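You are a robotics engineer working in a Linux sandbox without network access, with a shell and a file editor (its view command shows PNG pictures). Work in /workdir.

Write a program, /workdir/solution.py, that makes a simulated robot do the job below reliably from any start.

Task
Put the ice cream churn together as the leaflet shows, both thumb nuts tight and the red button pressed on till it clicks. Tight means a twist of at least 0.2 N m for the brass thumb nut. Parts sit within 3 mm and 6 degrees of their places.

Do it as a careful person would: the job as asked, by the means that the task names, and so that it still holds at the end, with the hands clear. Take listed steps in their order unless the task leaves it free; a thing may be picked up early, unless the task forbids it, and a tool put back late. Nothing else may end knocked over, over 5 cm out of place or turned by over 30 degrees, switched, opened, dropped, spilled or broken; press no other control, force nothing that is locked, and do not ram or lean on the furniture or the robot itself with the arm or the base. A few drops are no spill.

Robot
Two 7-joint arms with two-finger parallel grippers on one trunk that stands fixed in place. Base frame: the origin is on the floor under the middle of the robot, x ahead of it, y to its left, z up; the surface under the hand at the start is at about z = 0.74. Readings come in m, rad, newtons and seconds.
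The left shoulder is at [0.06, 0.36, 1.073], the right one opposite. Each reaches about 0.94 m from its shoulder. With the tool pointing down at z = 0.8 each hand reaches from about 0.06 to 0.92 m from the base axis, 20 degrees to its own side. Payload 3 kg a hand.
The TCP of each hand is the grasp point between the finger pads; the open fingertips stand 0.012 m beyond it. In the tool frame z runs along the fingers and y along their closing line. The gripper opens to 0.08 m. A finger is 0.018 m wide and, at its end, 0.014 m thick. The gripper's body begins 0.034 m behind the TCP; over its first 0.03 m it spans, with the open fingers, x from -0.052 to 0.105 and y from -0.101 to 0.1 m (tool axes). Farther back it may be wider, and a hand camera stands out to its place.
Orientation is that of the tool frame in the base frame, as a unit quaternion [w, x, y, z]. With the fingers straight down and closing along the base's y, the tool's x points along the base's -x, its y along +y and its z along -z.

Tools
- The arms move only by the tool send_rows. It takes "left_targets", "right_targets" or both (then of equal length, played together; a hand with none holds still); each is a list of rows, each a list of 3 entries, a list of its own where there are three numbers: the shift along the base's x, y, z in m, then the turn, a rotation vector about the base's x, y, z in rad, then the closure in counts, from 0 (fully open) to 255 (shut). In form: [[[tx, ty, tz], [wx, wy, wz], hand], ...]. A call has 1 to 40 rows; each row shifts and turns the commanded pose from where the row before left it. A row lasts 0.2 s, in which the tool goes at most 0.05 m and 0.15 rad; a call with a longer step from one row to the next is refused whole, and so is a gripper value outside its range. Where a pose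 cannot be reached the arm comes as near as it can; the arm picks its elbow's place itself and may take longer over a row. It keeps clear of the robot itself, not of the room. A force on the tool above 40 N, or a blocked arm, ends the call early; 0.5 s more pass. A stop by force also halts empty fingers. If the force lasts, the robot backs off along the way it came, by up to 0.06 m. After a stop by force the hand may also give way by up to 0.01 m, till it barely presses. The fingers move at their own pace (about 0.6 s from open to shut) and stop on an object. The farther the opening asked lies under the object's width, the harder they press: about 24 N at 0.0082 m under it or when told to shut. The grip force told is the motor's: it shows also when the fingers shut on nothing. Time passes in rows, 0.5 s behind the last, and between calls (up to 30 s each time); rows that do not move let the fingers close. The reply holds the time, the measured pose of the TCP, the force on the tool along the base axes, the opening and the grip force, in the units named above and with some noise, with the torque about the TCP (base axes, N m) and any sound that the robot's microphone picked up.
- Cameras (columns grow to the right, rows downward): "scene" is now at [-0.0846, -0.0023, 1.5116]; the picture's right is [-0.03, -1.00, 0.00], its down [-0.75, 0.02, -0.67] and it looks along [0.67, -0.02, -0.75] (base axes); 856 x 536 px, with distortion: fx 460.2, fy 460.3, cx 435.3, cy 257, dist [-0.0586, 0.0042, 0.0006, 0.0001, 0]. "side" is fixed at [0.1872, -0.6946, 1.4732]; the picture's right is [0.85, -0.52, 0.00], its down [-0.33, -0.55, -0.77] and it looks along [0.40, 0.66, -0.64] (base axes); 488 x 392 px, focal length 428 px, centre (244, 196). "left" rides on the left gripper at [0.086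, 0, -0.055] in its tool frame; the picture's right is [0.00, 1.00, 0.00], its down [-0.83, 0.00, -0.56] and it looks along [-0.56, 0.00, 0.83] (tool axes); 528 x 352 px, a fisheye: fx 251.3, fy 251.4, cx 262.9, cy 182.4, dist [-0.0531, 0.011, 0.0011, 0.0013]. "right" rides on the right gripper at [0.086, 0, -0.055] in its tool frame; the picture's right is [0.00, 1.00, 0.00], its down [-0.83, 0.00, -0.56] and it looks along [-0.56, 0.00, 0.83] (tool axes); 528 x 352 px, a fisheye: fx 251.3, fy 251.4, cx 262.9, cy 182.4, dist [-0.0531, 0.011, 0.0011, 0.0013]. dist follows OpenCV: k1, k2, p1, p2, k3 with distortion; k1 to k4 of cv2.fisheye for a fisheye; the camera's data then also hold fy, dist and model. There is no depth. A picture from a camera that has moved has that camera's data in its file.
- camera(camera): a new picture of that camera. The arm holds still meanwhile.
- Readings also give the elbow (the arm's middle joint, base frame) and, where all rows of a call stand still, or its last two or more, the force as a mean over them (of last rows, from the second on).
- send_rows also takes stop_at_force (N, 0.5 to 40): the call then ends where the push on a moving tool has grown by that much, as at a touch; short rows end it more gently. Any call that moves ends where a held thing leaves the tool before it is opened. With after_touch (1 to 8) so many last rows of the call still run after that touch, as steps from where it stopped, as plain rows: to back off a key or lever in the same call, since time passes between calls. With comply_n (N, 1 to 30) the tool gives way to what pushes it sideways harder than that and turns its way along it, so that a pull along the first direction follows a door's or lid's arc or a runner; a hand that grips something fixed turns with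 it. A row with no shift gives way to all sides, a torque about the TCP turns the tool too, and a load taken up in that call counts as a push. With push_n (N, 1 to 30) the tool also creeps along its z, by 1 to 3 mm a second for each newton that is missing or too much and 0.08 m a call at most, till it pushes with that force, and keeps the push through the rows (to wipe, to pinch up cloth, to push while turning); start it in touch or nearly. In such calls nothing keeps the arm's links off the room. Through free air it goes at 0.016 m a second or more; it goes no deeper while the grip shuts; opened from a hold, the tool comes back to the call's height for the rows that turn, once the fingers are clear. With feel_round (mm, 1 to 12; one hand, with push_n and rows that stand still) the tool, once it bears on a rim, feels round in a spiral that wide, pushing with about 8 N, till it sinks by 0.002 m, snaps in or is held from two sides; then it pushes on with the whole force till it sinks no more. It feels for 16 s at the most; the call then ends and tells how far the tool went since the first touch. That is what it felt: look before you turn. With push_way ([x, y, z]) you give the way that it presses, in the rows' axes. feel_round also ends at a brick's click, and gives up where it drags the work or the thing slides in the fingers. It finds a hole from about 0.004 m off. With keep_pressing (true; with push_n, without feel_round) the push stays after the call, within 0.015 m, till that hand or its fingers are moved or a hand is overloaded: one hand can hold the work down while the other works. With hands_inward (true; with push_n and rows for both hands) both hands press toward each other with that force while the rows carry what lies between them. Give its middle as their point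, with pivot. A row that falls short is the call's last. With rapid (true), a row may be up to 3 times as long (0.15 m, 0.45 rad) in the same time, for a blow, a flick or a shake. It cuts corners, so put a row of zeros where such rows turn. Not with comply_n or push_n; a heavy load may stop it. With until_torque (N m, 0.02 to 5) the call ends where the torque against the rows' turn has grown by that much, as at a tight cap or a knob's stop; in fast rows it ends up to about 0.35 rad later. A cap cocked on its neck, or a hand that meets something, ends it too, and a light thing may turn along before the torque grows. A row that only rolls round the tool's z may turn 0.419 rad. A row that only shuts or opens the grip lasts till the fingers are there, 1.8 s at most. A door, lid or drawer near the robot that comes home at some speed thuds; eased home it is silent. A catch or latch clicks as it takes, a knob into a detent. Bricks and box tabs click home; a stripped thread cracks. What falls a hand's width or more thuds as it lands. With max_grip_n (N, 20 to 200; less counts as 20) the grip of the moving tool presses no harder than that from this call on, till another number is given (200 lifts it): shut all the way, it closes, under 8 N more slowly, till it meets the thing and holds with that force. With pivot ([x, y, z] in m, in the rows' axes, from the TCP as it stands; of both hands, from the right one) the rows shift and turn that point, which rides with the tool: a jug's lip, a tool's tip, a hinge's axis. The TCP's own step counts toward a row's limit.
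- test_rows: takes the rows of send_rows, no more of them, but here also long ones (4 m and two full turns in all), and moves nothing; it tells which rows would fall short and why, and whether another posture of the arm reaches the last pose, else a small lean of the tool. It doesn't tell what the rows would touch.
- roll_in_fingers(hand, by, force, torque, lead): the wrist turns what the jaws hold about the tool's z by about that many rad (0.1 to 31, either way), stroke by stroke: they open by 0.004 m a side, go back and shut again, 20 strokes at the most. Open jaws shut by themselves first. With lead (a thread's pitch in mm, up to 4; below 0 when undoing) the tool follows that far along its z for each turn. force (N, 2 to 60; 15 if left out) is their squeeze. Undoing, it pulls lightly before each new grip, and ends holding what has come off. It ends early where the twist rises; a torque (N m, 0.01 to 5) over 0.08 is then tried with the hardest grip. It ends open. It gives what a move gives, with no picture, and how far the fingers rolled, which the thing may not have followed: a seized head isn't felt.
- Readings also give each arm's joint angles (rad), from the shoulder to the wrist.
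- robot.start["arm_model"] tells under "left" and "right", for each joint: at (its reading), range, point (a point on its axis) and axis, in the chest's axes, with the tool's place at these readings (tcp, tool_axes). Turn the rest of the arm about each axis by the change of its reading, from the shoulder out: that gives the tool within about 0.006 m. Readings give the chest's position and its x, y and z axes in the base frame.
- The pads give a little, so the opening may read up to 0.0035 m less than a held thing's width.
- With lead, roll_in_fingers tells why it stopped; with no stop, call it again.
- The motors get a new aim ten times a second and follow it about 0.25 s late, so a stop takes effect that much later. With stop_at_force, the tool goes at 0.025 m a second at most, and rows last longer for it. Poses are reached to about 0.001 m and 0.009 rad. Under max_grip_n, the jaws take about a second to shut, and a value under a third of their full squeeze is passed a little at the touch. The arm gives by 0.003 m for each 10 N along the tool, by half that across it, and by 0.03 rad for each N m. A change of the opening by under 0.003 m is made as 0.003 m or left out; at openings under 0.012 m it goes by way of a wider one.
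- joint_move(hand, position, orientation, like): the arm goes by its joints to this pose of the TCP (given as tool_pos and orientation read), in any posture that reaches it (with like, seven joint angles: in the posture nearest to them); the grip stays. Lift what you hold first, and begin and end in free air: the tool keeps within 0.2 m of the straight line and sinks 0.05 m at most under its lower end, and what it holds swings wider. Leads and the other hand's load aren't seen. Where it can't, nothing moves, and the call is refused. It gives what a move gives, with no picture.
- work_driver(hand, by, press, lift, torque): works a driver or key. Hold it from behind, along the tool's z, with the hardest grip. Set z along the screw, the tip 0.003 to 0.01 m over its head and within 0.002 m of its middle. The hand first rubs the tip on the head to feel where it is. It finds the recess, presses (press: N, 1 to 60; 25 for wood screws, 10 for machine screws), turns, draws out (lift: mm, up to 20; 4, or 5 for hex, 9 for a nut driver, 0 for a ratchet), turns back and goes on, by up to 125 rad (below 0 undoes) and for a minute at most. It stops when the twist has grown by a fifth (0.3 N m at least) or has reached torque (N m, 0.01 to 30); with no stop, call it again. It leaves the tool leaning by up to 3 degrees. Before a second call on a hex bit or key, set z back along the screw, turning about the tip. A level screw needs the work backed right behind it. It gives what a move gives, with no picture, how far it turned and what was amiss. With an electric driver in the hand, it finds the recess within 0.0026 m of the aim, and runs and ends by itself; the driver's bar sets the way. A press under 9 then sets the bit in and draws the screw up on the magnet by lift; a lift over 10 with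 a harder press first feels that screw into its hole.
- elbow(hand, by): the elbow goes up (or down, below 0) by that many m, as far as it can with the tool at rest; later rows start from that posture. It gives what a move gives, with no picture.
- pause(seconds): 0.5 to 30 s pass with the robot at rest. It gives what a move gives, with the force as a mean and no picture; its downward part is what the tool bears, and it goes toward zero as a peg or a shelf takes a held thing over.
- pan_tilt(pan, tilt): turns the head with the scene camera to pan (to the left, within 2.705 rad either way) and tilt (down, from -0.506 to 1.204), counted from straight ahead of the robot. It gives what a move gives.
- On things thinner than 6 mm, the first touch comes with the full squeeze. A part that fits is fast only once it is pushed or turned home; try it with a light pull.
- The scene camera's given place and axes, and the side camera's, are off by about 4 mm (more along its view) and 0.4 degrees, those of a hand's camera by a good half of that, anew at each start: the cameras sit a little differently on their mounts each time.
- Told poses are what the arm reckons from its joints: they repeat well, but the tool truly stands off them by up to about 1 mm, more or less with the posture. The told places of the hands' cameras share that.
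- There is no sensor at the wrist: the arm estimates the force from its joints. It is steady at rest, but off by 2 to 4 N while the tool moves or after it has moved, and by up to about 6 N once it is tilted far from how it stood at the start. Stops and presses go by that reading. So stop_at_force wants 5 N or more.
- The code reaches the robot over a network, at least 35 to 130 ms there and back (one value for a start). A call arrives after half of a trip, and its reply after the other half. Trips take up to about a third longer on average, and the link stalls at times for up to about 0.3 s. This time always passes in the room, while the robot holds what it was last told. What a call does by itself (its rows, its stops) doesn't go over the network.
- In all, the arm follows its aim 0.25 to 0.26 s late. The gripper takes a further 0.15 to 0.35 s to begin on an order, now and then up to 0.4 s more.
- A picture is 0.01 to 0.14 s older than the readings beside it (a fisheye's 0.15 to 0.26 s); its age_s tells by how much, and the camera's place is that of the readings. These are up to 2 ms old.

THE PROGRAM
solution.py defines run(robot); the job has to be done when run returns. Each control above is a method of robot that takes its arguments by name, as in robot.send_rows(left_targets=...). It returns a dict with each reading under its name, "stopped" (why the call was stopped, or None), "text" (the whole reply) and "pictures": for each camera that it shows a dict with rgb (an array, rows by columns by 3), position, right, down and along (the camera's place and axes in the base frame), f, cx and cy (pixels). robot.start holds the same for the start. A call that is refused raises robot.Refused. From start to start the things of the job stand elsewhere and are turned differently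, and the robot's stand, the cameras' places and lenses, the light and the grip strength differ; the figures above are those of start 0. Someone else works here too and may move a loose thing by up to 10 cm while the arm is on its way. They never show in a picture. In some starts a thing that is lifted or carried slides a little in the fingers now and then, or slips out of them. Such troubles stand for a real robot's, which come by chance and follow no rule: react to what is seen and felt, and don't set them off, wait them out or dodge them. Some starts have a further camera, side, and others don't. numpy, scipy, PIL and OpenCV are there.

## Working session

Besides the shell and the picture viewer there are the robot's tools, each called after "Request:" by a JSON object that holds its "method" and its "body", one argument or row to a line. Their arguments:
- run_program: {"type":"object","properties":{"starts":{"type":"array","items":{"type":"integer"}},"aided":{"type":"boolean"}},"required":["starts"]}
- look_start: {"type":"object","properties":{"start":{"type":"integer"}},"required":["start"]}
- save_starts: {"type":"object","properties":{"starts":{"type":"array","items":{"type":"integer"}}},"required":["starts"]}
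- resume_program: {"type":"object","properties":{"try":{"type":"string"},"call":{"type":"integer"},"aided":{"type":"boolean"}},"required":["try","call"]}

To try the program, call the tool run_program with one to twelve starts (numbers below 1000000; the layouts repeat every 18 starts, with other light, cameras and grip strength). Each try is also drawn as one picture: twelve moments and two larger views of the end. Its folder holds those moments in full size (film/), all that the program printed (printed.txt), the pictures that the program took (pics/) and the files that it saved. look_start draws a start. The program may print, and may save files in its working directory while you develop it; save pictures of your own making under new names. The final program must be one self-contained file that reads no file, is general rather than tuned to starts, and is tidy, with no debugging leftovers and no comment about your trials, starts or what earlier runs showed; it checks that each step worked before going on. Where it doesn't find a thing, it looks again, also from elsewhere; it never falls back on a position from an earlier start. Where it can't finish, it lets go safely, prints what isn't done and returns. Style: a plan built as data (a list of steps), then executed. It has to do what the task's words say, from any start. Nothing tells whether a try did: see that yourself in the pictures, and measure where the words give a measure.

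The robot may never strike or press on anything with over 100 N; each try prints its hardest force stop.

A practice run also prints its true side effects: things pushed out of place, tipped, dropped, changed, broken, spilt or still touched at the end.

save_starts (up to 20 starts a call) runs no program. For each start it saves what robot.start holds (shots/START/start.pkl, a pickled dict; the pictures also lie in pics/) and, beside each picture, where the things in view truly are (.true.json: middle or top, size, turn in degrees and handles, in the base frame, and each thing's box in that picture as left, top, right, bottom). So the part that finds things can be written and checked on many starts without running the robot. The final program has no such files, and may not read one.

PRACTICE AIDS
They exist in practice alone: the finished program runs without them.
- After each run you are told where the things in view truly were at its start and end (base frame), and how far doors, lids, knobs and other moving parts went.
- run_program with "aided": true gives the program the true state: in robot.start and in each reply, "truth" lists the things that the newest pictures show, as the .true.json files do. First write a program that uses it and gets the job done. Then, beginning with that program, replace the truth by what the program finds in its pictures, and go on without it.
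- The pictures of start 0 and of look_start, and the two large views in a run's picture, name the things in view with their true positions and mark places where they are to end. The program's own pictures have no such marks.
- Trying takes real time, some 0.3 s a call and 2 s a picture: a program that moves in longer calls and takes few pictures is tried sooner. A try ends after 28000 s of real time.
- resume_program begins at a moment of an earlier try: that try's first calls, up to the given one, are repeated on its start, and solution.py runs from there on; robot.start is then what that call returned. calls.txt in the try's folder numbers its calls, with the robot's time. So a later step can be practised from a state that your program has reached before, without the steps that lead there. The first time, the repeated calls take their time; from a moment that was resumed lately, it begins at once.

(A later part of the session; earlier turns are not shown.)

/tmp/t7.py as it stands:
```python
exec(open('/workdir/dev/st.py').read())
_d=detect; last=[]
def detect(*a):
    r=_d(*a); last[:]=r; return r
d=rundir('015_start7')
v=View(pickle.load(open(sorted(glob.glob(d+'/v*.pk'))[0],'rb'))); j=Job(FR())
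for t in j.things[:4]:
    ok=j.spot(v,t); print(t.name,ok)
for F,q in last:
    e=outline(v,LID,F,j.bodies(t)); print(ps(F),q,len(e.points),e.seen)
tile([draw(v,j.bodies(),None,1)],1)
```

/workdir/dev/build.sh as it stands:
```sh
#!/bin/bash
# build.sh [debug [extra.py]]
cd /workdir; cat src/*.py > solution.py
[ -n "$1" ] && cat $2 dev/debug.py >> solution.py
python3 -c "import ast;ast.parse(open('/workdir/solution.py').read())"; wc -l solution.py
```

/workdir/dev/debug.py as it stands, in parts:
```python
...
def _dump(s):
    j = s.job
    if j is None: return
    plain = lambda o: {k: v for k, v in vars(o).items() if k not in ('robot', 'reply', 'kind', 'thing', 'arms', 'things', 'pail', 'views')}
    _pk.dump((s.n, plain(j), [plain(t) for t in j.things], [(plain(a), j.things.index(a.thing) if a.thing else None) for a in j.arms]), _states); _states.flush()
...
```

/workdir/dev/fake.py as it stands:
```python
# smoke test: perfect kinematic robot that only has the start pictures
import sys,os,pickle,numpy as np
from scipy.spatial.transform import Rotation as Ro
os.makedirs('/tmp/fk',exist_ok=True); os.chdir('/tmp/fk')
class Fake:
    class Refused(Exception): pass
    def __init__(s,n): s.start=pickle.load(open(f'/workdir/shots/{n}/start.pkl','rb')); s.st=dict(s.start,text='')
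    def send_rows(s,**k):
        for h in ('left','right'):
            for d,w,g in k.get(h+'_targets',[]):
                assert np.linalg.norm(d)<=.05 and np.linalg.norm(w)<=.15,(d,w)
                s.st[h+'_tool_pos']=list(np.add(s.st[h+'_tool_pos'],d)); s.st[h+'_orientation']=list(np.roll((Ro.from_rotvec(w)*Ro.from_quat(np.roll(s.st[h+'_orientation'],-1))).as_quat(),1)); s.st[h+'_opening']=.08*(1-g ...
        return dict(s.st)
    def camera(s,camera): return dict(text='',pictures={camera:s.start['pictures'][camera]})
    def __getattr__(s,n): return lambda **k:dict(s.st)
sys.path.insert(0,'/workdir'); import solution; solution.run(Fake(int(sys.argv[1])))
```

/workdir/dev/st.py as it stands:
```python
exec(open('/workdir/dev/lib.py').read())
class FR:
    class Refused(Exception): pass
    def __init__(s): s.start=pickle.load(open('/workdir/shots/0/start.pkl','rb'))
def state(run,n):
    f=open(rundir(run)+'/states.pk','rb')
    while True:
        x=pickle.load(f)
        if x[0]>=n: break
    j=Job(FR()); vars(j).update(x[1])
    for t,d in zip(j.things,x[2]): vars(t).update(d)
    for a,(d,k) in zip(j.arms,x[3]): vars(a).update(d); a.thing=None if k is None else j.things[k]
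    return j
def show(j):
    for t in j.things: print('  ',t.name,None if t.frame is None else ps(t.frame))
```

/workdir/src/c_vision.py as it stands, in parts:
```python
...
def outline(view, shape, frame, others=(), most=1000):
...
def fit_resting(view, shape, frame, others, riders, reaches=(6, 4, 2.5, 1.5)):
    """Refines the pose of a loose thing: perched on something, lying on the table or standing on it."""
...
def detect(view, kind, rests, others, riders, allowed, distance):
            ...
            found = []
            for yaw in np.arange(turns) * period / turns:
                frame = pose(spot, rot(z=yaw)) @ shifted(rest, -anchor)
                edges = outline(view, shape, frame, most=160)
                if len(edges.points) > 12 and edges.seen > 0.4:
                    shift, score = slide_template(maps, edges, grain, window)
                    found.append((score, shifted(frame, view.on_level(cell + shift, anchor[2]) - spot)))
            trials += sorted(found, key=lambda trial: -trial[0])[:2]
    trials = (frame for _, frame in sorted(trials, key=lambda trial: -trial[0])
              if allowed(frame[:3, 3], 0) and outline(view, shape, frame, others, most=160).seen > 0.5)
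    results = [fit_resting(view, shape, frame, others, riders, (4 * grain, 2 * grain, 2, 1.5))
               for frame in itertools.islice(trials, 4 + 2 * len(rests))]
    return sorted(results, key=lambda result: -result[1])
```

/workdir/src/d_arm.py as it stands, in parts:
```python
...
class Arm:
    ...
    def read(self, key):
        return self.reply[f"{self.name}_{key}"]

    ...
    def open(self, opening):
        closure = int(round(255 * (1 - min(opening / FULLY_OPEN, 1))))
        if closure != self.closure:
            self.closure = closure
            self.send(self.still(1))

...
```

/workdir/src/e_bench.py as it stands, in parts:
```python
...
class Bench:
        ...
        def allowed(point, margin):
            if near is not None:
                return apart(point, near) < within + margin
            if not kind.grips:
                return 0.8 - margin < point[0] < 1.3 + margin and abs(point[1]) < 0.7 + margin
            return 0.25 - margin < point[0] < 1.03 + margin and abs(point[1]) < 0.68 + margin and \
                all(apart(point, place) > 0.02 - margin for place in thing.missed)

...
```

View /workdir/view/a.png

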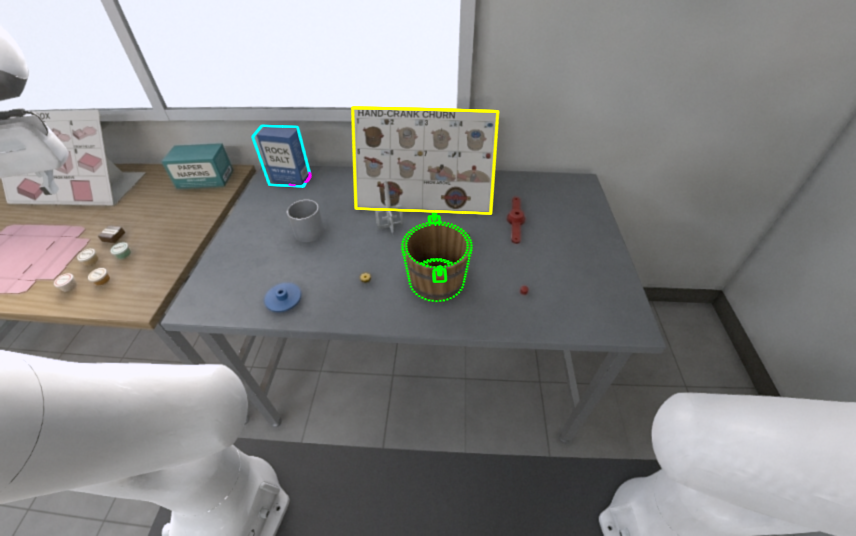

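```bash
cd /workdir; cat dev/ed.py; python3 - <<'E'
exec(open('/workdir/dev/ed.py').read())
p='/workdir/src/c_vision.py'
s=open(p).read()
old=s[s.index("    trials = (frame for _, frame in sorted(trials"):s.index("    return sorted(results, key=lambda result")]
new='''
    def credible(frame):
        return allowed(frame[:3, 3], 0) and outline(view, shape, frame, others, most=160).seen > 0.5

    trials = filter(credible, (frame for _, frame in sorted(trials, key=lambda trial: -trial[0])))
    results = [fit_resting(view, shape, frame, others, riders, (4 * grain, 2 * grain, 2, 1.5))
               for frame in itertools.islice(trials, 4 + 2 * len(rests))]
'''
s=s.replace(old,new).replace("    return sorted(results, key=lambda result: -result[1])","    return sorted((result for result in results if credible(result[0])), key=lambda result: -result[1])")
open(p,'w').write(s)
E
python3 /tmp/t7.py; dev/build.sh debug
```

```text
def sub(p,a,b):
    p=f'/workdir/src/{p}.py' if '/' not in p else p
    s=open(p).read(); assert a in s,(p,a); open(p,'w').write(s.replace(a,b))
def cut(p,a,b,new):
    p=f'/workdir/src/{p}.py' if '/' not in p else p
    s=open(p).read(); i=s.index(a); j=s.index(b,i+1) if b else len(s); open(p,'w').write(s[:i]+new+s[j:])
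pail True
leaflet True
carton True
lid True
(505.8,414.0,0.0) yaw 0.4 tilt 0.0 0.8536585365853658 82 1.0
(505.4,412.6,0.0) yaw 1.5 tilt 0.0 0.8313253012048193 83 1.0
(450.2,318.1,0.0) yaw 0.0 tilt 0.0 0.0 81 1.0
(593.1,280.8,0.0) yaw -0.0 tilt 0.0 0.0 83 1.0
1585 solution.py
```

Request:
{"method": "run_program", "body": {
  "starts": [0,1,2,3,4,5,7,12,13,14,16,17],
  "aided": true
}}

```text
start 0: the program crashed; ended at 0 s after 0 calls; force stops 0; side effects: none; picture: runs/017_start0/film.png
truly, at the start (base frame, m): wooden churn pail middle [0.604, -0.009, 0.815], turned -93.0 degrees; churn can middle [0.448, 0.176, 0.784], turned -94.0 degrees; churn paddle middle [0.594, 0.167, 0.821], turned 4.0 degrees; blue can lid middle [0.662, 0.321, 0.754], turned 48.0 degrees; red churn bridge middle [0.555, -0.365, 0.753], turned 122.0 degrees; churn crank middle [0.419, -0.337, 0.762], turned 84.0 degrees; brass thumb nut middle [0.749, -0.109, 0.748], turned 43.0 degrees; brass thumb nut middle [0.602, -0.207, 0.748], turned -104.0 degrees; red crank button middle [0.469, 0.01, 0.748], turned -49.0 degrees; churn leaflet middle [0.901, 0.127, 0.873], turned -86.0 degrees
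truly, at the end (base frame, m): wooden churn pail middle [0.604, -0.009, 0.815], turned -93.0 degrees; churn can middle [0.448, 0.176, 0.784], turned -94.0 degrees; churn paddle middle [0.594, 0.167, 0.821], turned 4.0 degrees; blue can lid middle [0.662, 0.321, 0.754], turned 48.0 degrees; red churn bridge middle [0.555, -0.365, 0.753], turned 122.0 degrees; churn crank middle [0.419, -0.337, 0.762], turned 84.0 degrees; brass thumb nut middle [0.749, -0.109, 0.748], turned 43.0 degrees; brass thumb nut middle [0.602, -0.207, 0.748], turned -104.0 degrees; red crank button middle [0.469, 0.01, 0.748], turned -49.0 degrees; churn leaflet middle [0.901, 0.127, 0.873], turned -86.0 degrees
Traceback (most recent call last):
  File "solution.py", line 1585, in run
    _dump(_R); L('END cpu', _time.process_time())
    ~~~~~^^^^
  File "solution.py", line 1536, in _dump
    _pk.dump((s.n, plain(j), [plain(t) for t in j.things], [(plain(a), j.things.index(a.thing) if a.thing else None) for a in j.arms]), _states); _states.flush()
    ~~~~~~~~^^^^^^^^^^^^^^^^^^^^^^^^^^^^^^^^^^^^^^^^^^^^^^^^^^^^^^^^^^^^^^^^^^^^^^^^^^^^^^^^^^^^^^^^^^^^^^^^^^^^^^^^^^^^^^^^^^^^^^^^^^^^^^^^^^^^
_pickle.PicklingError: Can't pickle <class '<run_path>.Thing'>: import of module '<run_path>' failed

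start 1: the program crashed; ended at 0 s after 0 calls; force stops 0; side effects: none; picture: runs/017_start1/film.png
truly, at the start (base frame, m): wooden churn pail middle [0.545, 0.104, 0.815], turned -73.0 degrees; churn can middle [0.546, 0.323, 0.784], turned -118.0 degrees; churn paddle middle [0.667, 0.309, 0.821], turned 4.0 degrees; blue can lid middle [0.573, 0.503, 0.754], turned 24.0 degrees; red churn bridge middle [0.695, -0.324, 0.753], turned -87.0 degrees; churn crank middle [0.702, 0.057, 0.762], turned -70.0 degrees; brass thumb nut middle [0.572, -0.164, 0.748], turned -10.0 degrees; brass thumb nut middle [0.773, -0.074, 0.748], turned -137.0 degrees; red crank button middle [0.862, -0.163, 0.748], turned 38.0 degrees; churn leaflet middle [0.935, 0.2, 0.873], turned -92.0 degrees
truly, at the end (base frame, m): wooden churn pail middle [0.545, 0.104, 0.815], turned -73.0 degrees; churn can middle [0.546, 0.323, 0.784], turned -118.0 degrees; churn paddle middle [0.667, 0.309, 0.821], turned 4.0 degrees; blue can lid middle [0.573, 0.503, 0.754], turned 24.0 degrees; red churn bridge middle [0.695, -0.324, 0.753], turned -87.0 degrees; churn crank middle [0.702, 0.057, 0.762], turned -70.0 degrees; brass thumb nut middle [0.572, -0.164, 0.748], turned -10.0 degrees; brass thumb nut middle [0.773, -0.074, 0.748], turned -137.0 degrees; red crank button middle [0.862, -0.163, 0.748], turned 38.0 degrees; churn leaflet middle [0.935, 0.2, 0.873], turned -92.0 degrees
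Traceback (most recent call last):
  File "solution.py", line 1585, in run
    _dump(_R); L('END cpu', _time.process_time())
    ~~~~~^^^^
  File "solution.py", line 1536, in _dump
    _pk.dump((s.n, plain(j), [plain(t) for t in j.things], [(plain(a), j.things.index(a.thing) if a.thing else None) for a in j.arms]), _states); _states.flush()
    ~~~~~~~~^^^^^^^^^^^^^^^^^^^^^^^^^^^^^^^^^^^^^^^^^^^^^^^^^^^^^^^^^^^^^^^^^^^^^^^^^^^^^^^^^^^^^^^^^^^^^^^^^^^^^^^^^^^^^^^^^^^^^^^^^^^^^^^^^^^^
_pickle.PicklingError: Can't pickle <class '<run_path>.Thing'>: import of module '<run_path>' failed

start 2: the program crashed; ended at 0 s after 0 calls; force stops 0; side effects: none; picture: runs/017_start2/film.png
truly, at the start (base frame, m): wooden churn pail middle [0.566, 0.086, 0.815], turned -94.0 degrees; churn can middle [0.464, 0.297, 0.784], turned -48.0 degrees; churn paddle middle [0.667, 0.284, 0.821], turned -123.0 degrees; blue can lid middle [0.497, 0.525, 0.754], turned -145.0 degrees; red churn bridge middle [0.653, -0.288, 0.753], turned -18.0 degrees; churn crank middle [0.466, -0.355, 0.762], turned 54.0 degrees; brass thumb nut middle [0.674, -0.132, 0.748], turned -59.0 degrees; brass thumb nut middle [0.39, 0.148, 0.748], turned -142.0 degrees; red crank button middle [0.458, -0.126, 0.748], turned 89.0 degrees; churn leaflet middle [0.854, 0.147, 0.873], turned -93.0 degrees
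truly, at the end (base frame, m): wooden churn pail middle [0.566, 0.086, 0.815], turned -94.0 degrees; churn can middle [0.464, 0.297, 0.784], turned -48.0 degrees; churn paddle middle [0.667, 0.284, 0.821], turned -123.0 degrees; blue can lid middle [0.497, 0.525, 0.754], turned -145.0 degrees; red churn bridge middle [0.653, -0.288, 0.753], turned -18.0 degrees; churn crank middle [0.466, -0.355, 0.762], turned 54.0 degrees; brass thumb nut middle [0.674, -0.132, 0.748], turned -59.0 degrees; brass thumb nut middle [0.39, 0.148, 0.748], turned -142.0 degrees; red crank button middle [0.458, -0.126, 0.748], turned 89.0 degrees; churn leaflet middle [0.854, 0.147, 0.873], turned -93.0 degrees
Traceback (most recent call last):
  File "solution.py", line 1585, in run
    _dump(_R); L('END cpu', _time.process_time())
    ~~~~~^^^^
  File "solution.py", line 1536, in _dump
    _pk.dump((s.n, plain(j), [plain(t) for t in j.things], [(plain(a), j.things.index(a.thing) if a.thing else None) for a in j.arms]), _states); _states.flush()
    ~~~~~~~~^^^^^^^^^^^^^^^^^^^^^^^^^^^^^^^^^^^^^^^^^^^^^^^^^^^^^^^^^^^^^^^^^^^^^^^^^^^^^^^^^^^^^^^^^^^^^^^^^^^^^^^^^^^^^^^^^^^^^^^^^^^^^^^^^^^^
_pickle.PicklingError: Can't pickle <class '<run_path>.Thing'>: import of module '<run_path>' failed

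start 3: the program crashed; ended at 0 s after 0 calls; force stops 0; side effects: none; picture: runs/017_start3/film.png
truly, at the start (base frame, m): wooden churn pail middle [0.69, 0.1, 0.815], turned -90.0 degrees; churn can middle [0.546, 0.522, 0.784], turned -152.0 degrees; churn paddle middle [0.692, 0.455, 0.821], turned 54.0 degrees; blue can lid middle [0.52, 0.175, 0.754], turned 105.0 degrees; red churn bridge middle [0.735, -0.109, 0.753], turned 23.0 degrees; churn crank middle [0.612, 0.302, 0.762], turned 86.0 degrees; brass thumb nut middle [0.817, 0.124, 0.748], turned 9.0 degrees; brass thumb nut middle [0.497, -0.217, 0.748], turned 109.0 degrees; red crank button middle [0.535, -0.123, 0.748], turned 52.0 degrees
truly, at the end (base frame, m): wooden churn pail middle [0.69, 0.1, 0.815], turned -90.0 degrees; churn can middle [0.546, 0.522, 0.784], turned -152.0 degrees; churn paddle middle [0.692, 0.455, 0.821], turned 54.0 degrees; blue can lid middle [0.52, 0.175, 0.754], turned 105.0 degrees; red churn bridge middle [0.735, -0.109, 0.753], turned 23.0 degrees; churn crank middle [0.612, 0.302, 0.762], turned 86.0 degrees; brass thumb nut middle [0.817, 0.124, 0.748], turned 9.0 degrees; brass thumb nut middle [0.497, -0.217, 0.748], turned 109.0 degrees; red crank button middle [0.535, -0.123, 0.748], turned 52.0 degrees
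Traceback (most recent call last):
  File "solution.py", line 1585, in run
    _dump(_R); L('END cpu', _time.process_time())
    ~~~~~^^^^
  File "solution.py", line 1536, in _dump
    _pk.dump((s.n, plain(j), [plain(t) for t in j.things], [(plain(a), j.things.index(a.thing) if a.thing else None) for a in j.arms]), _states); _states.flush()
    ~~~~~~~~^^^^^^^^^^^^^^^^^^^^^^^^^^^^^^^^^^^^^^^^^^^^^^^^^^^^^^^^^^^^^^^^^^^^^^^^^^^^^^^^^^^^^^^^^^^^^^^^^^^^^^^^^^^^^^^^^^^^^^^^^^^^^^^^^^^^
_pickle.PicklingError: Can't pickle <class '<run_path>.Thing'>: import of module '<run_path>' failed

start 4: the program crashed; ended at 0 s after 0 calls; force stops 0; side effects: none; picture: runs/017_start4/film.png
truly, at the start (base frame, m): wooden churn pail middle [0.767, 0.235, 0.815], turned -100.0 degrees; churn can middle [0.562, 0.249, 0.784], turned -30.0 degrees; churn paddle middle [0.517, 0.041, 0.821], turned 175.0 degrees; blue can lid middle [0.559, 0.409, 0.754], turned -143.0 degrees; red churn bridge middle [0.781, -0.339, 0.753], turned 66.0 degrees; churn crank middle [0.778, -0.059, 0.762], turned -18.0 degrees; brass thumb nut middle [0.652, -0.1, 0.748], turned -85.0 degrees; brass thumb nut middle [0.588, -0.168, 0.748], turned -116.0 degrees; red crank button middle [0.648, -0.162, 0.748], turned 4.0 degrees
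truly, at the end (base frame, m): wooden churn pail middle [0.767, 0.235, 0.815], turned -100.0 degrees; churn can middle [0.562, 0.249, 0.784], turned -30.0 degrees; churn paddle middle [0.517, 0.041, 0.821], turned 175.0 degrees; blue can lid middle [0.559, 0.409, 0.754], turned -143.0 degrees; red churn bridge middle [0.781, -0.339, 0.753], turned 66.0 degrees; churn crank middle [0.778, -0.059, 0.762], turned -18.0 degrees; brass thumb nut middle [0.652, -0.1, 0.748], turned -85.0 degrees; brass thumb nut middle [0.588, -0.168, 0.748], turned -116.0 degrees; red crank button middle [0.648, -0.162, 0.748], turned 4.0 degrees
Traceback (most recent call last):
  File "solution.py", line 1585, in run
    _dump(_R); L('END cpu', _time.process_time())
    ~~~~~^^^^
  File "solution.py", line 1536, in _dump
    _pk.dump((s.n, plain(j), [plain(t) for t in j.things], [(plain(a), j.things.index(a.thing) if a.thing else None) for a in j.arms]), _states); _states.flush()
    ~~~~~~~~^^^^^^^^^^^^^^^^^^^^^^^^^^^^^^^^^^^^^^^^^^^^^^^^^^^^^^^^^^^^^^^^^^^^^^^^^^^^^^^^^^^^^^^^^^^^^^^^^^^^^^^^^^^^^^^^^^^^^^^^^^^^^^^^^^^^
_pickle.PicklingError: Can't pickle <class '<run_path>.Thing'>: import of module '<run_path>' failed

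start 5: the program crashed; ended at 0 s after 0 calls; force stops 0; side effects: none; picture: runs/017_start5/film.png
truly, at the start (base frame, m): wooden churn pail middle [0.73, -0.133, 0.815], turned 166.0 degrees; churn can middle [0.75, 0.32, 0.784], turned 53.0 degrees; churn paddle middle [0.712, 0.13, 0.821], turned 65.0 degrees; blue can lid middle [0.539, 0.245, 0.754], turned 172.0 degrees; red churn bridge middle [0.742, -0.4, 0.753], turned -115.0 degrees; churn crank middle [0.549, -0.127, 0.762], turned -103.0 degrees; brass thumb nut middle [0.57, 0.117, 0.748], turned -98.0 degrees; brass thumb nut middle [0.523, -0.255, 0.748], turned 45.0 degrees; red crank button middle [0.565, -0.003, 0.748], turned -84.0 degrees
truly, at the end (base frame, m): wooden churn pail middle [0.73, -0.133, 0.815], turned 166.0 degrees; churn can middle [0.75, 0.32, 0.784], turned 53.0 degrees; churn paddle middle [0.712, 0.13, 0.821], turned 65.0 degrees; blue can lid middle [0.539, 0.245, 0.754], turned 172.0 degrees; red churn bridge middle [0.742, -0.4, 0.753], turned -115.0 degrees; churn crank middle [0.549, -0.127, 0.762], turned -103.0 degrees; brass thumb nut middle [0.57, 0.117, 0.748], turned -98.0 degrees; brass thumb nut middle [0.523, -0.255, 0.748], turned 45.0 degrees; red crank button middle [0.565, -0.003, 0.748], turned -84.0 degrees
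Traceback (most recent call last):
  File "solution.py", line 1585, in run
    _dump(_R); L('END cpu', _time.process_time())
    ~~~~~^^^^
  File "solution.py", line 1536, in _dump
    _pk.dump((s.n, plain(j), [plain(t) for t in j.things], [(plain(a), j.things.index(a.thing) if a.thing else None) for a in j.arms]), _states); _states.flush()
    ~~~~~~~~^^^^^^^^^^^^^^^^^^^^^^^^^^^^^^^^^^^^^^^^^^^^^^^^^^^^^^^^^^^^^^^^^^^^^^^^^^^^^^^^^^^^^^^^^^^^^^^^^^^^^^^^^^^^^^^^^^^^^^^^^^^^^^^^^^^^
_pickle.PicklingError: Can't pickle <class '<run_path>.Thing'>: import of module '<run_path>' failed

start 7: the program crashed; ended at 0 s after 0 calls; force stops 0; side effects: none; picture: runs/017_start7/film.png
truly, at the start (base frame, m): wooden churn pail middle [0.589, 0.035, 0.815], turned -173.0 degrees; churn can middle [0.752, 0.419, 0.784], turned -54.0 degrees; churn paddle middle [0.791, 0.184, 0.821], turned -69.0 degrees; blue can lid middle [0.504, 0.416, 0.754], turned -26.0 degrees; red churn bridge middle [0.84, -0.191, 0.753], turned -5.0 degrees; churn crank middle [0.745, -0.009, 0.762], turned 89.0 degrees; brass thumb nut middle [0.575, 0.219, 0.748], turned -133.0 degrees; brass thumb nut middle [0.736, 0.098, 0.748], turned 174.0 degrees; red crank button middle [0.558, -0.186, 0.748], turned 46.0 degrees
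truly, at the end (base frame, m): wooden churn pail middle [0.589, 0.035, 0.815], turned -173.0 degrees; churn can middle [0.752, 0.419, 0.784], turned -54.0 degrees; churn paddle middle [0.791, 0.184, 0.821], turned -69.0 degrees; blue can lid middle [0.504, 0.416, 0.754], turned -26.0 degrees; red churn bridge middle [0.84, -0.191, 0.753], turned -5.0 degrees; churn crank middle [0.745, -0.009, 0.762], turned 89.0 degrees; brass thumb nut middle [0.575, 0.219, 0.748], turned -133.0 degrees; brass thumb nut middle [0.736, 0.098, 0.748], turned 174.0 degrees; red crank button middle [0.558, -0.186, 0.748], turned 46.0 degrees
Traceback (most recent call last):
  File "solution.py", line 1585, in run
    _dump(_R); L('END cpu', _time.process_time())
    ~~~~~^^^^
  File "solution.py", line 1536, in _dump
    _pk.dump((s.n, plain(j), [plain(t) for t in j.things], [(plain(a), j.things.index(a.thing) if a.thing else None) for a in j.arms]), _states); _states.flush()
    ~~~~~~~~^^^^^^^^^^^^^^^^^^^^^^^^^^^^^^^^^^^^^^^^^^^^^^^^^^^^^^^^^^^^^^^^^^^^^^^^^^^^^^^^^^^^^^^^^^^^^^^^^^^^^^^^^^^^^^^^^^^^^^^^^^^^^^^^^^^^
_pickle.PicklingError: Can't pickle <class '<run_path>.Thing'>: import of module '<run_path>' failed

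start 12: the program crashed; ended at 0 s after 0 calls; force stops 0; side effects: none; picture: runs/017_start12/film.png
truly, at the start (base frame, m): wooden churn pail middle [0.771, -0.002, 0.815], turned 101.0 degrees; churn can middle [0.59, 0.084, 0.784], turned 112.0 degrees; churn paddle middle [0.912, 0.349, 0.821], turned -117.0 degrees; blue can lid middle [0.639, 0.461, 0.754], turned 11.0 degrees; red churn bridge middle [0.785, -0.342, 0.753], turned -9.0 degrees; churn crank middle [0.756, -0.222, 0.762], turned -118.0 degrees; brass thumb nut middle [0.549, -0.011, 0.748], turned 167.0 degrees; brass thumb nut middle [0.637, -0.203, 0.748], turned -44.0 degrees; red crank button middle [0.628, -0.071, 0.748], turned -163.0 degrees
truly, at the end (base frame, m): wooden churn pail middle [0.771, -0.002, 0.815], turned 101.0 degrees; churn can middle [0.59, 0.084, 0.784], turned 112.0 degrees; churn paddle middle [0.912, 0.349, 0.821], turned -117.0 degrees; blue can lid middle [0.639, 0.461, 0.754], turned 11.0 degrees; red churn bridge middle [0.785, -0.342, 0.753], turned -9.0 degrees; churn crank middle [0.756, -0.222, 0.762], turned -118.0 degrees; brass thumb nut middle [0.549, -0.011, 0.748], turned 167.0 degrees; brass thumb nut middle [0.637, -0.203, 0.748], turned -44.0 degrees; red crank button middle [0.628, -0.071, 0.748], turned -163.0 degrees
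Traceback (most recent call last):
  File "solution.py", line 1585, in run
    _dump(_R); L('END cpu', _time.process_time())
    ~~~~~^^^^
  File "solution.py", line 1536, in _dump
    _pk.dump((s.n, plain(j), [plain(t) for t in j.things], [(plain(a), j.things.index(a.thing) if a.thing else None) for a in j.arms]), _states); _states.flush()
    ~~~~~~~~^^^^^^^^^^^^^^^^^^^^^^^^^^^^^^^^^^^^^^^^^^^^^^^^^^^^^^^^^^^^^^^^^^^^^^^^^^^^^^^^^^^^^^^^^^^^^^^^^^^^^^^^^^^^^^^^^^^^^^^^^^^^^^^^^^^^
_pickle.PicklingError: Can't pickle <class '<run_path>.Thing'>: import of module '<run_path>' failed

start 13: the program crashed; ended at 0 s after 0 calls; force stops 0; side effects: none; picture: runs/017_start13/film.png
truly, at the start (base frame, m): wooden churn pail middle [0.781, -0.039, 0.815], turned -168.0 degrees; churn can middle [0.578, 0.01, 0.784], turned 152.0 degrees; churn paddle middle [0.62, 0.138, 0.821], turned -64.0 degrees; blue can lid middle [0.746, 0.316, 0.754], turned 176.0 degrees; red churn bridge middle [0.77, -0.211, 0.753], turned -175.0 degrees; churn crank middle [0.57, -0.129, 0.762], turned -91.0 degrees; brass thumb nut middle [0.712, -0.32, 0.748], turned -175.0 degrees; brass thumb nut middle [0.599, -0.292, 0.748], turned 47.0 degrees; red crank button middle [0.654, -0.332, 0.748], turned 48.0 degrees
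truly, at the end (base frame, m): wooden churn pail middle [0.781, -0.039, 0.815], turned -168.0 degrees; churn can middle [0.578, 0.01, 0.784], turned 152.0 degrees; churn paddle middle [0.62, 0.138, 0.821], turned -64.0 degrees; blue can lid middle [0.746, 0.316, 0.754], turned 176.0 degrees; red churn bridge middle [0.77, -0.211, 0.753], turned -175.0 degrees; churn crank middle [0.57, -0.129, 0.762], turned -91.0 degrees; brass thumb nut middle [0.712, -0.32, 0.748], turned -175.0 degrees; brass thumb nut middle [0.599, -0.292, 0.748], turned 47.0 degrees; red crank button middle [0.654, -0.332, 0.748], turned 48.0 degrees
Traceback (most recent call last):
  File "solution.py", line 1585, in run
    _dump(_R); L('END cpu', _time.process_time())
    ~~~~~^^^^
  File "solution.py", line 1536, in _dump
    _pk.dump((s.n, plain(j), [plain(t) for t in j.things], [(plain(a), j.things.index(a.thing) if a.thing else None) for a in j.arms]), _states); _states.flush()
    ~~~~~~~~^^^^^^^^^^^^^^^^^^^^^^^^^^^^^^^^^^^^^^^^^^^^^^^^^^^^^^^^^^^^^^^^^^^^^^^^^^^^^^^^^^^^^^^^^^^^^^^^^^^^^^^^^^^^^^^^^^^^^^^^^^^^^^^^^^^^
_pickle.PicklingError: Can't pickle <class '<run_path>.Thing'>: import of module '<run_path>' failed

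start 14: the program crashed; ended at 0 s after 0 calls; force stops 0; side effects: none; picture: runs/017_start14/film.png
truly, at the start (base frame, m): wooden churn pail middle [0.677, 0.108, 0.815], turned 6.0 degrees; churn can middle [0.733, 0.485, 0.784], turned -178.0 degrees; churn paddle middle [0.489, 0.172, 0.821], turned 124.0 degrees; blue can lid middle [0.648, 0.325, 0.754], turned -15.0 degrees; red churn bridge middle [0.835, -0.183, 0.753], turned 6.0 degrees; churn crank middle [0.524, -0.234, 0.762], turned -111.0 degrees; brass thumb nut middle [0.763, -0.036, 0.748], turned 125.0 degrees; brass thumb nut middle [0.679, -0.09, 0.748], turned -175.0 degrees; red crank button middle [0.65, -0.024, 0.748], turned -164.0 degrees; churn leaflet middle [0.94, 0.152, 0.873], turned -98.0 degrees
truly, at the end (base frame, m): wooden churn pail middle [0.677, 0.108, 0.815], turned 6.0 degrees; churn can middle [0.733, 0.485, 0.784], turned -178.0 degrees; churn paddle middle [0.489, 0.172, 0.821], turned 124.0 degrees; blue can lid middle [0.648, 0.325, 0.754], turned -15.0 degrees; red churn bridge middle [0.835, -0.183, 0.753], turned 6.0 degrees; churn crank middle [0.524, -0.234, 0.762], turned -111.0 degrees; brass thumb nut middle [0.763, -0.036, 0.748], turned 125.0 degrees; brass thumb nut middle [0.679, -0.09, 0.748], turned -175.0 degrees; red crank button middle [0.65, -0.024, 0.748], turned -164.0 degrees; churn leaflet middle [0.94, 0.152, 0.873], turned -98.0 degrees
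Traceback (most recent call last):
  File "solution.py", line 1585, in run
    _dump(_R); L('END cpu', _time.process_time())
    ~~~~~^^^^
  File "solution.py", line 1536, in _dump
    _pk.dump((s.n, plain(j), [plain(t) for t in j.things], [(plain(a), j.things.index(a.thing) if a.thing else None) for a in j.arms]), _states); _states.flush()
    ~~~~~~~~^^^^^^^^^^^^^^^^^^^^^^^^^^^^^^^^^^^^^^^^^^^^^^^^^^^^^^^^^^^^^^^^^^^^^^^^^^^^^^^^^^^^^^^^^^^^^^^^^^^^^^^^^^^^^^^^^^^^^^^^^^^^^^^^^^^^
_pickle.PicklingError: Can't pickle <class '<run_path>.Thing'>: import of module '<run_path>' failed

start 16: the program crashed; ended at 0 s after 0 calls; force stops 0; side effects: none; picture: runs/017_start16/film.png
truly, at the start (base frame, m): wooden churn pail middle [0.74, 0.15, 0.815], turned -90.0 degrees; churn can middle [0.643, 0.395, 0.784], turned 115.0 degrees; churn paddle middle [0.818, 0.357, 0.821], turned -38.0 degrees; blue can lid middle [0.831, 0.502, 0.754], turned -102.0 degrees; red churn bridge middle [0.558, -0.135, 0.753], turned 89.0 degrees; churn crank middle [0.582, 0.097, 0.762], turned -35.0 degrees; brass thumb nut middle [0.876, 0.091, 0.748], turned -14.0 degrees; brass thumb nut middle [0.59, 0.178, 0.748], turned 158.0 degrees; red crank button middle [0.632, -0.179, 0.748], turned 35.0 degrees
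truly, at the end (base frame, m): wooden churn pail middle [0.74, 0.15, 0.815], turned -90.0 degrees; churn can middle [0.643, 0.395, 0.784], turned 115.0 degrees; churn paddle middle [0.818, 0.357, 0.821], turned -38.0 degrees; blue can lid middle [0.831, 0.502, 0.754], turned -102.0 degrees; red churn bridge middle [0.558, -0.135, 0.753], turned 89.0 degrees; churn crank middle [0.582, 0.097, 0.762], turned -35.0 degrees; brass thumb nut middle [0.876, 0.091, 0.748], turned -14.0 degrees; brass thumb nut middle [0.59, 0.178, 0.748], turned 158.0 degrees; red crank button middle [0.632, -0.179, 0.748], turned 35.0 degrees
Traceback (most recent call last):
  File "solution.py", line 1585, in run
    _dump(_R); L('END cpu', _time.process_time())
    ~~~~~^^^^
  File "solution.py", line 1536, in _dump
    _pk.dump((s.n, plain(j), [plain(t) for t in j.things], [(plain(a), j.things.index(a.thing) if a.thing else None) for a in j.arms]), _states); _states.flush()
    ~~~~~~~~^^^^^^^^^^^^^^^^^^^^^^^^^^^^^^^^^^^^^^^^^^^^^^^^^^^^^^^^^^^^^^^^^^^^^^^^^^^^^^^^^^^^^^^^^^^^^^^^^^^^^^^^^^^^^^^^^^^^^^^^^^^^^^^^^^^^
_pickle.PicklingError: Can't pickle <class '<run_path>.Thing'>: import of module '<run_path>' failed

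start 17: the program crashed; ended at 0 s after 0 calls; force stops 0; side effects: none; picture: runs/017_start17/film.png
truly, at the start (base frame, m): wooden churn pail middle [0.524, 0.123, 0.815], turned 0.0 degrees; churn can middle [0.425, 0.304, 0.784], turned 62.0 degrees; churn paddle middle [0.628, 0.313, 0.821], turned 46.0 degrees; blue can lid middle [0.47, 0.461, 0.754], turned 56.0 degrees; red churn bridge middle [0.565, -0.261, 0.753], turned 76.0 degrees; churn crank middle [0.415, -0.117, 0.762], turned -9.0 degrees; brass thumb nut middle [0.68, 0.091, 0.748], turned 153.0 degrees; brass thumb nut middle [0.385, -0.182, 0.748], turned -76.0 degrees; red crank button middle [0.488, -0.094, 0.748], turned -131.0 degrees
truly, at the end (base frame, m): wooden churn pail middle [0.524, 0.123, 0.815], turned 0.0 degrees; churn can middle [0.425, 0.304, 0.784], turned 62.0 degrees; churn paddle middle [0.628, 0.313, 0.821], turned 46.0 degrees; blue can lid middle [0.47, 0.461, 0.754], turned 56.0 degrees; red churn bridge middle [0.565, -0.261, 0.753], turned 76.0 degrees; churn crank middle [0.415, -0.117, 0.762], turned -9.0 degrees; brass thumb nut middle [0.68, 0.091, 0.748], turned 153.0 degrees; brass thumb nut middle [0.385, -0.182, 0.748], turned -76.0 degrees; red crank button middle [0.488, -0.094, 0.748], turned -131.0 degrees
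Traceback (most recent call last):
  File "solution.py", line 1585, in run
    _dump(_R); L('END cpu', _time.process_time())
    ~~~~~^^^^
  File "solution.py", line 1536, in _dump
    _pk.dump((s.n, plain(j), [plain(t) for t in j.things], [(plain(a), j.things.index(a.thing) if a.thing else None) for a in j.arms]), _states); _states.flush()
    ~~~~~~~~^^^^^^^^^^^^^^^^^^^^^^^^^^^^^^^^^^^^^^^^^^^^^^^^^^^^^^^^^^^^^^^^^^^^^^^^^^^^^^^^^^^^^^^^^^^^^^^^^^^^^^^^^^^^^^^^^^^^^^^^^^^^^^^^^^^^
_pickle.PicklingError: Can't pickle <class '<run_path>.Thing'>: import of module '<run_path>' failed
```

```bash
cd /workdir; sed -i "s/'pail', 'views')/'pail', 'parts')/" dev/debug.py; sed -i "s|^sys.path.insert.*|import runpy; runpy.run_path('/workdir/solution.py')['run'](Fake(int(sys.argv[1])))|" dev/fake.py; dev/build.sh debug; timeout 100 python3 dev/fake.py 2; grep -E "PRINT|Error|Traceback|END" /tmp/fk/log.txt | head -20; rm -rf runs/017_*
```

```text
1585 solution.py
PRINT can: the can is not in the fingers
PRINT can: the can is not in the fingers
PRINT can: the can is not in the fingers
PRINT can: the can is not in the fingers
PRINT can: the can is not in the fingers
PRINT can: the can is not in the fingers
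PRINT can: the can is not in the fingers
PRINT can: the can is not in the fingers
PRINT can: the can is not in the fingers
PRINT can: the can is not in the fingers
PRINT Not done: can, paddle, lid, bridge, nut, nut, crank, button
END cpu 99.317082684
```

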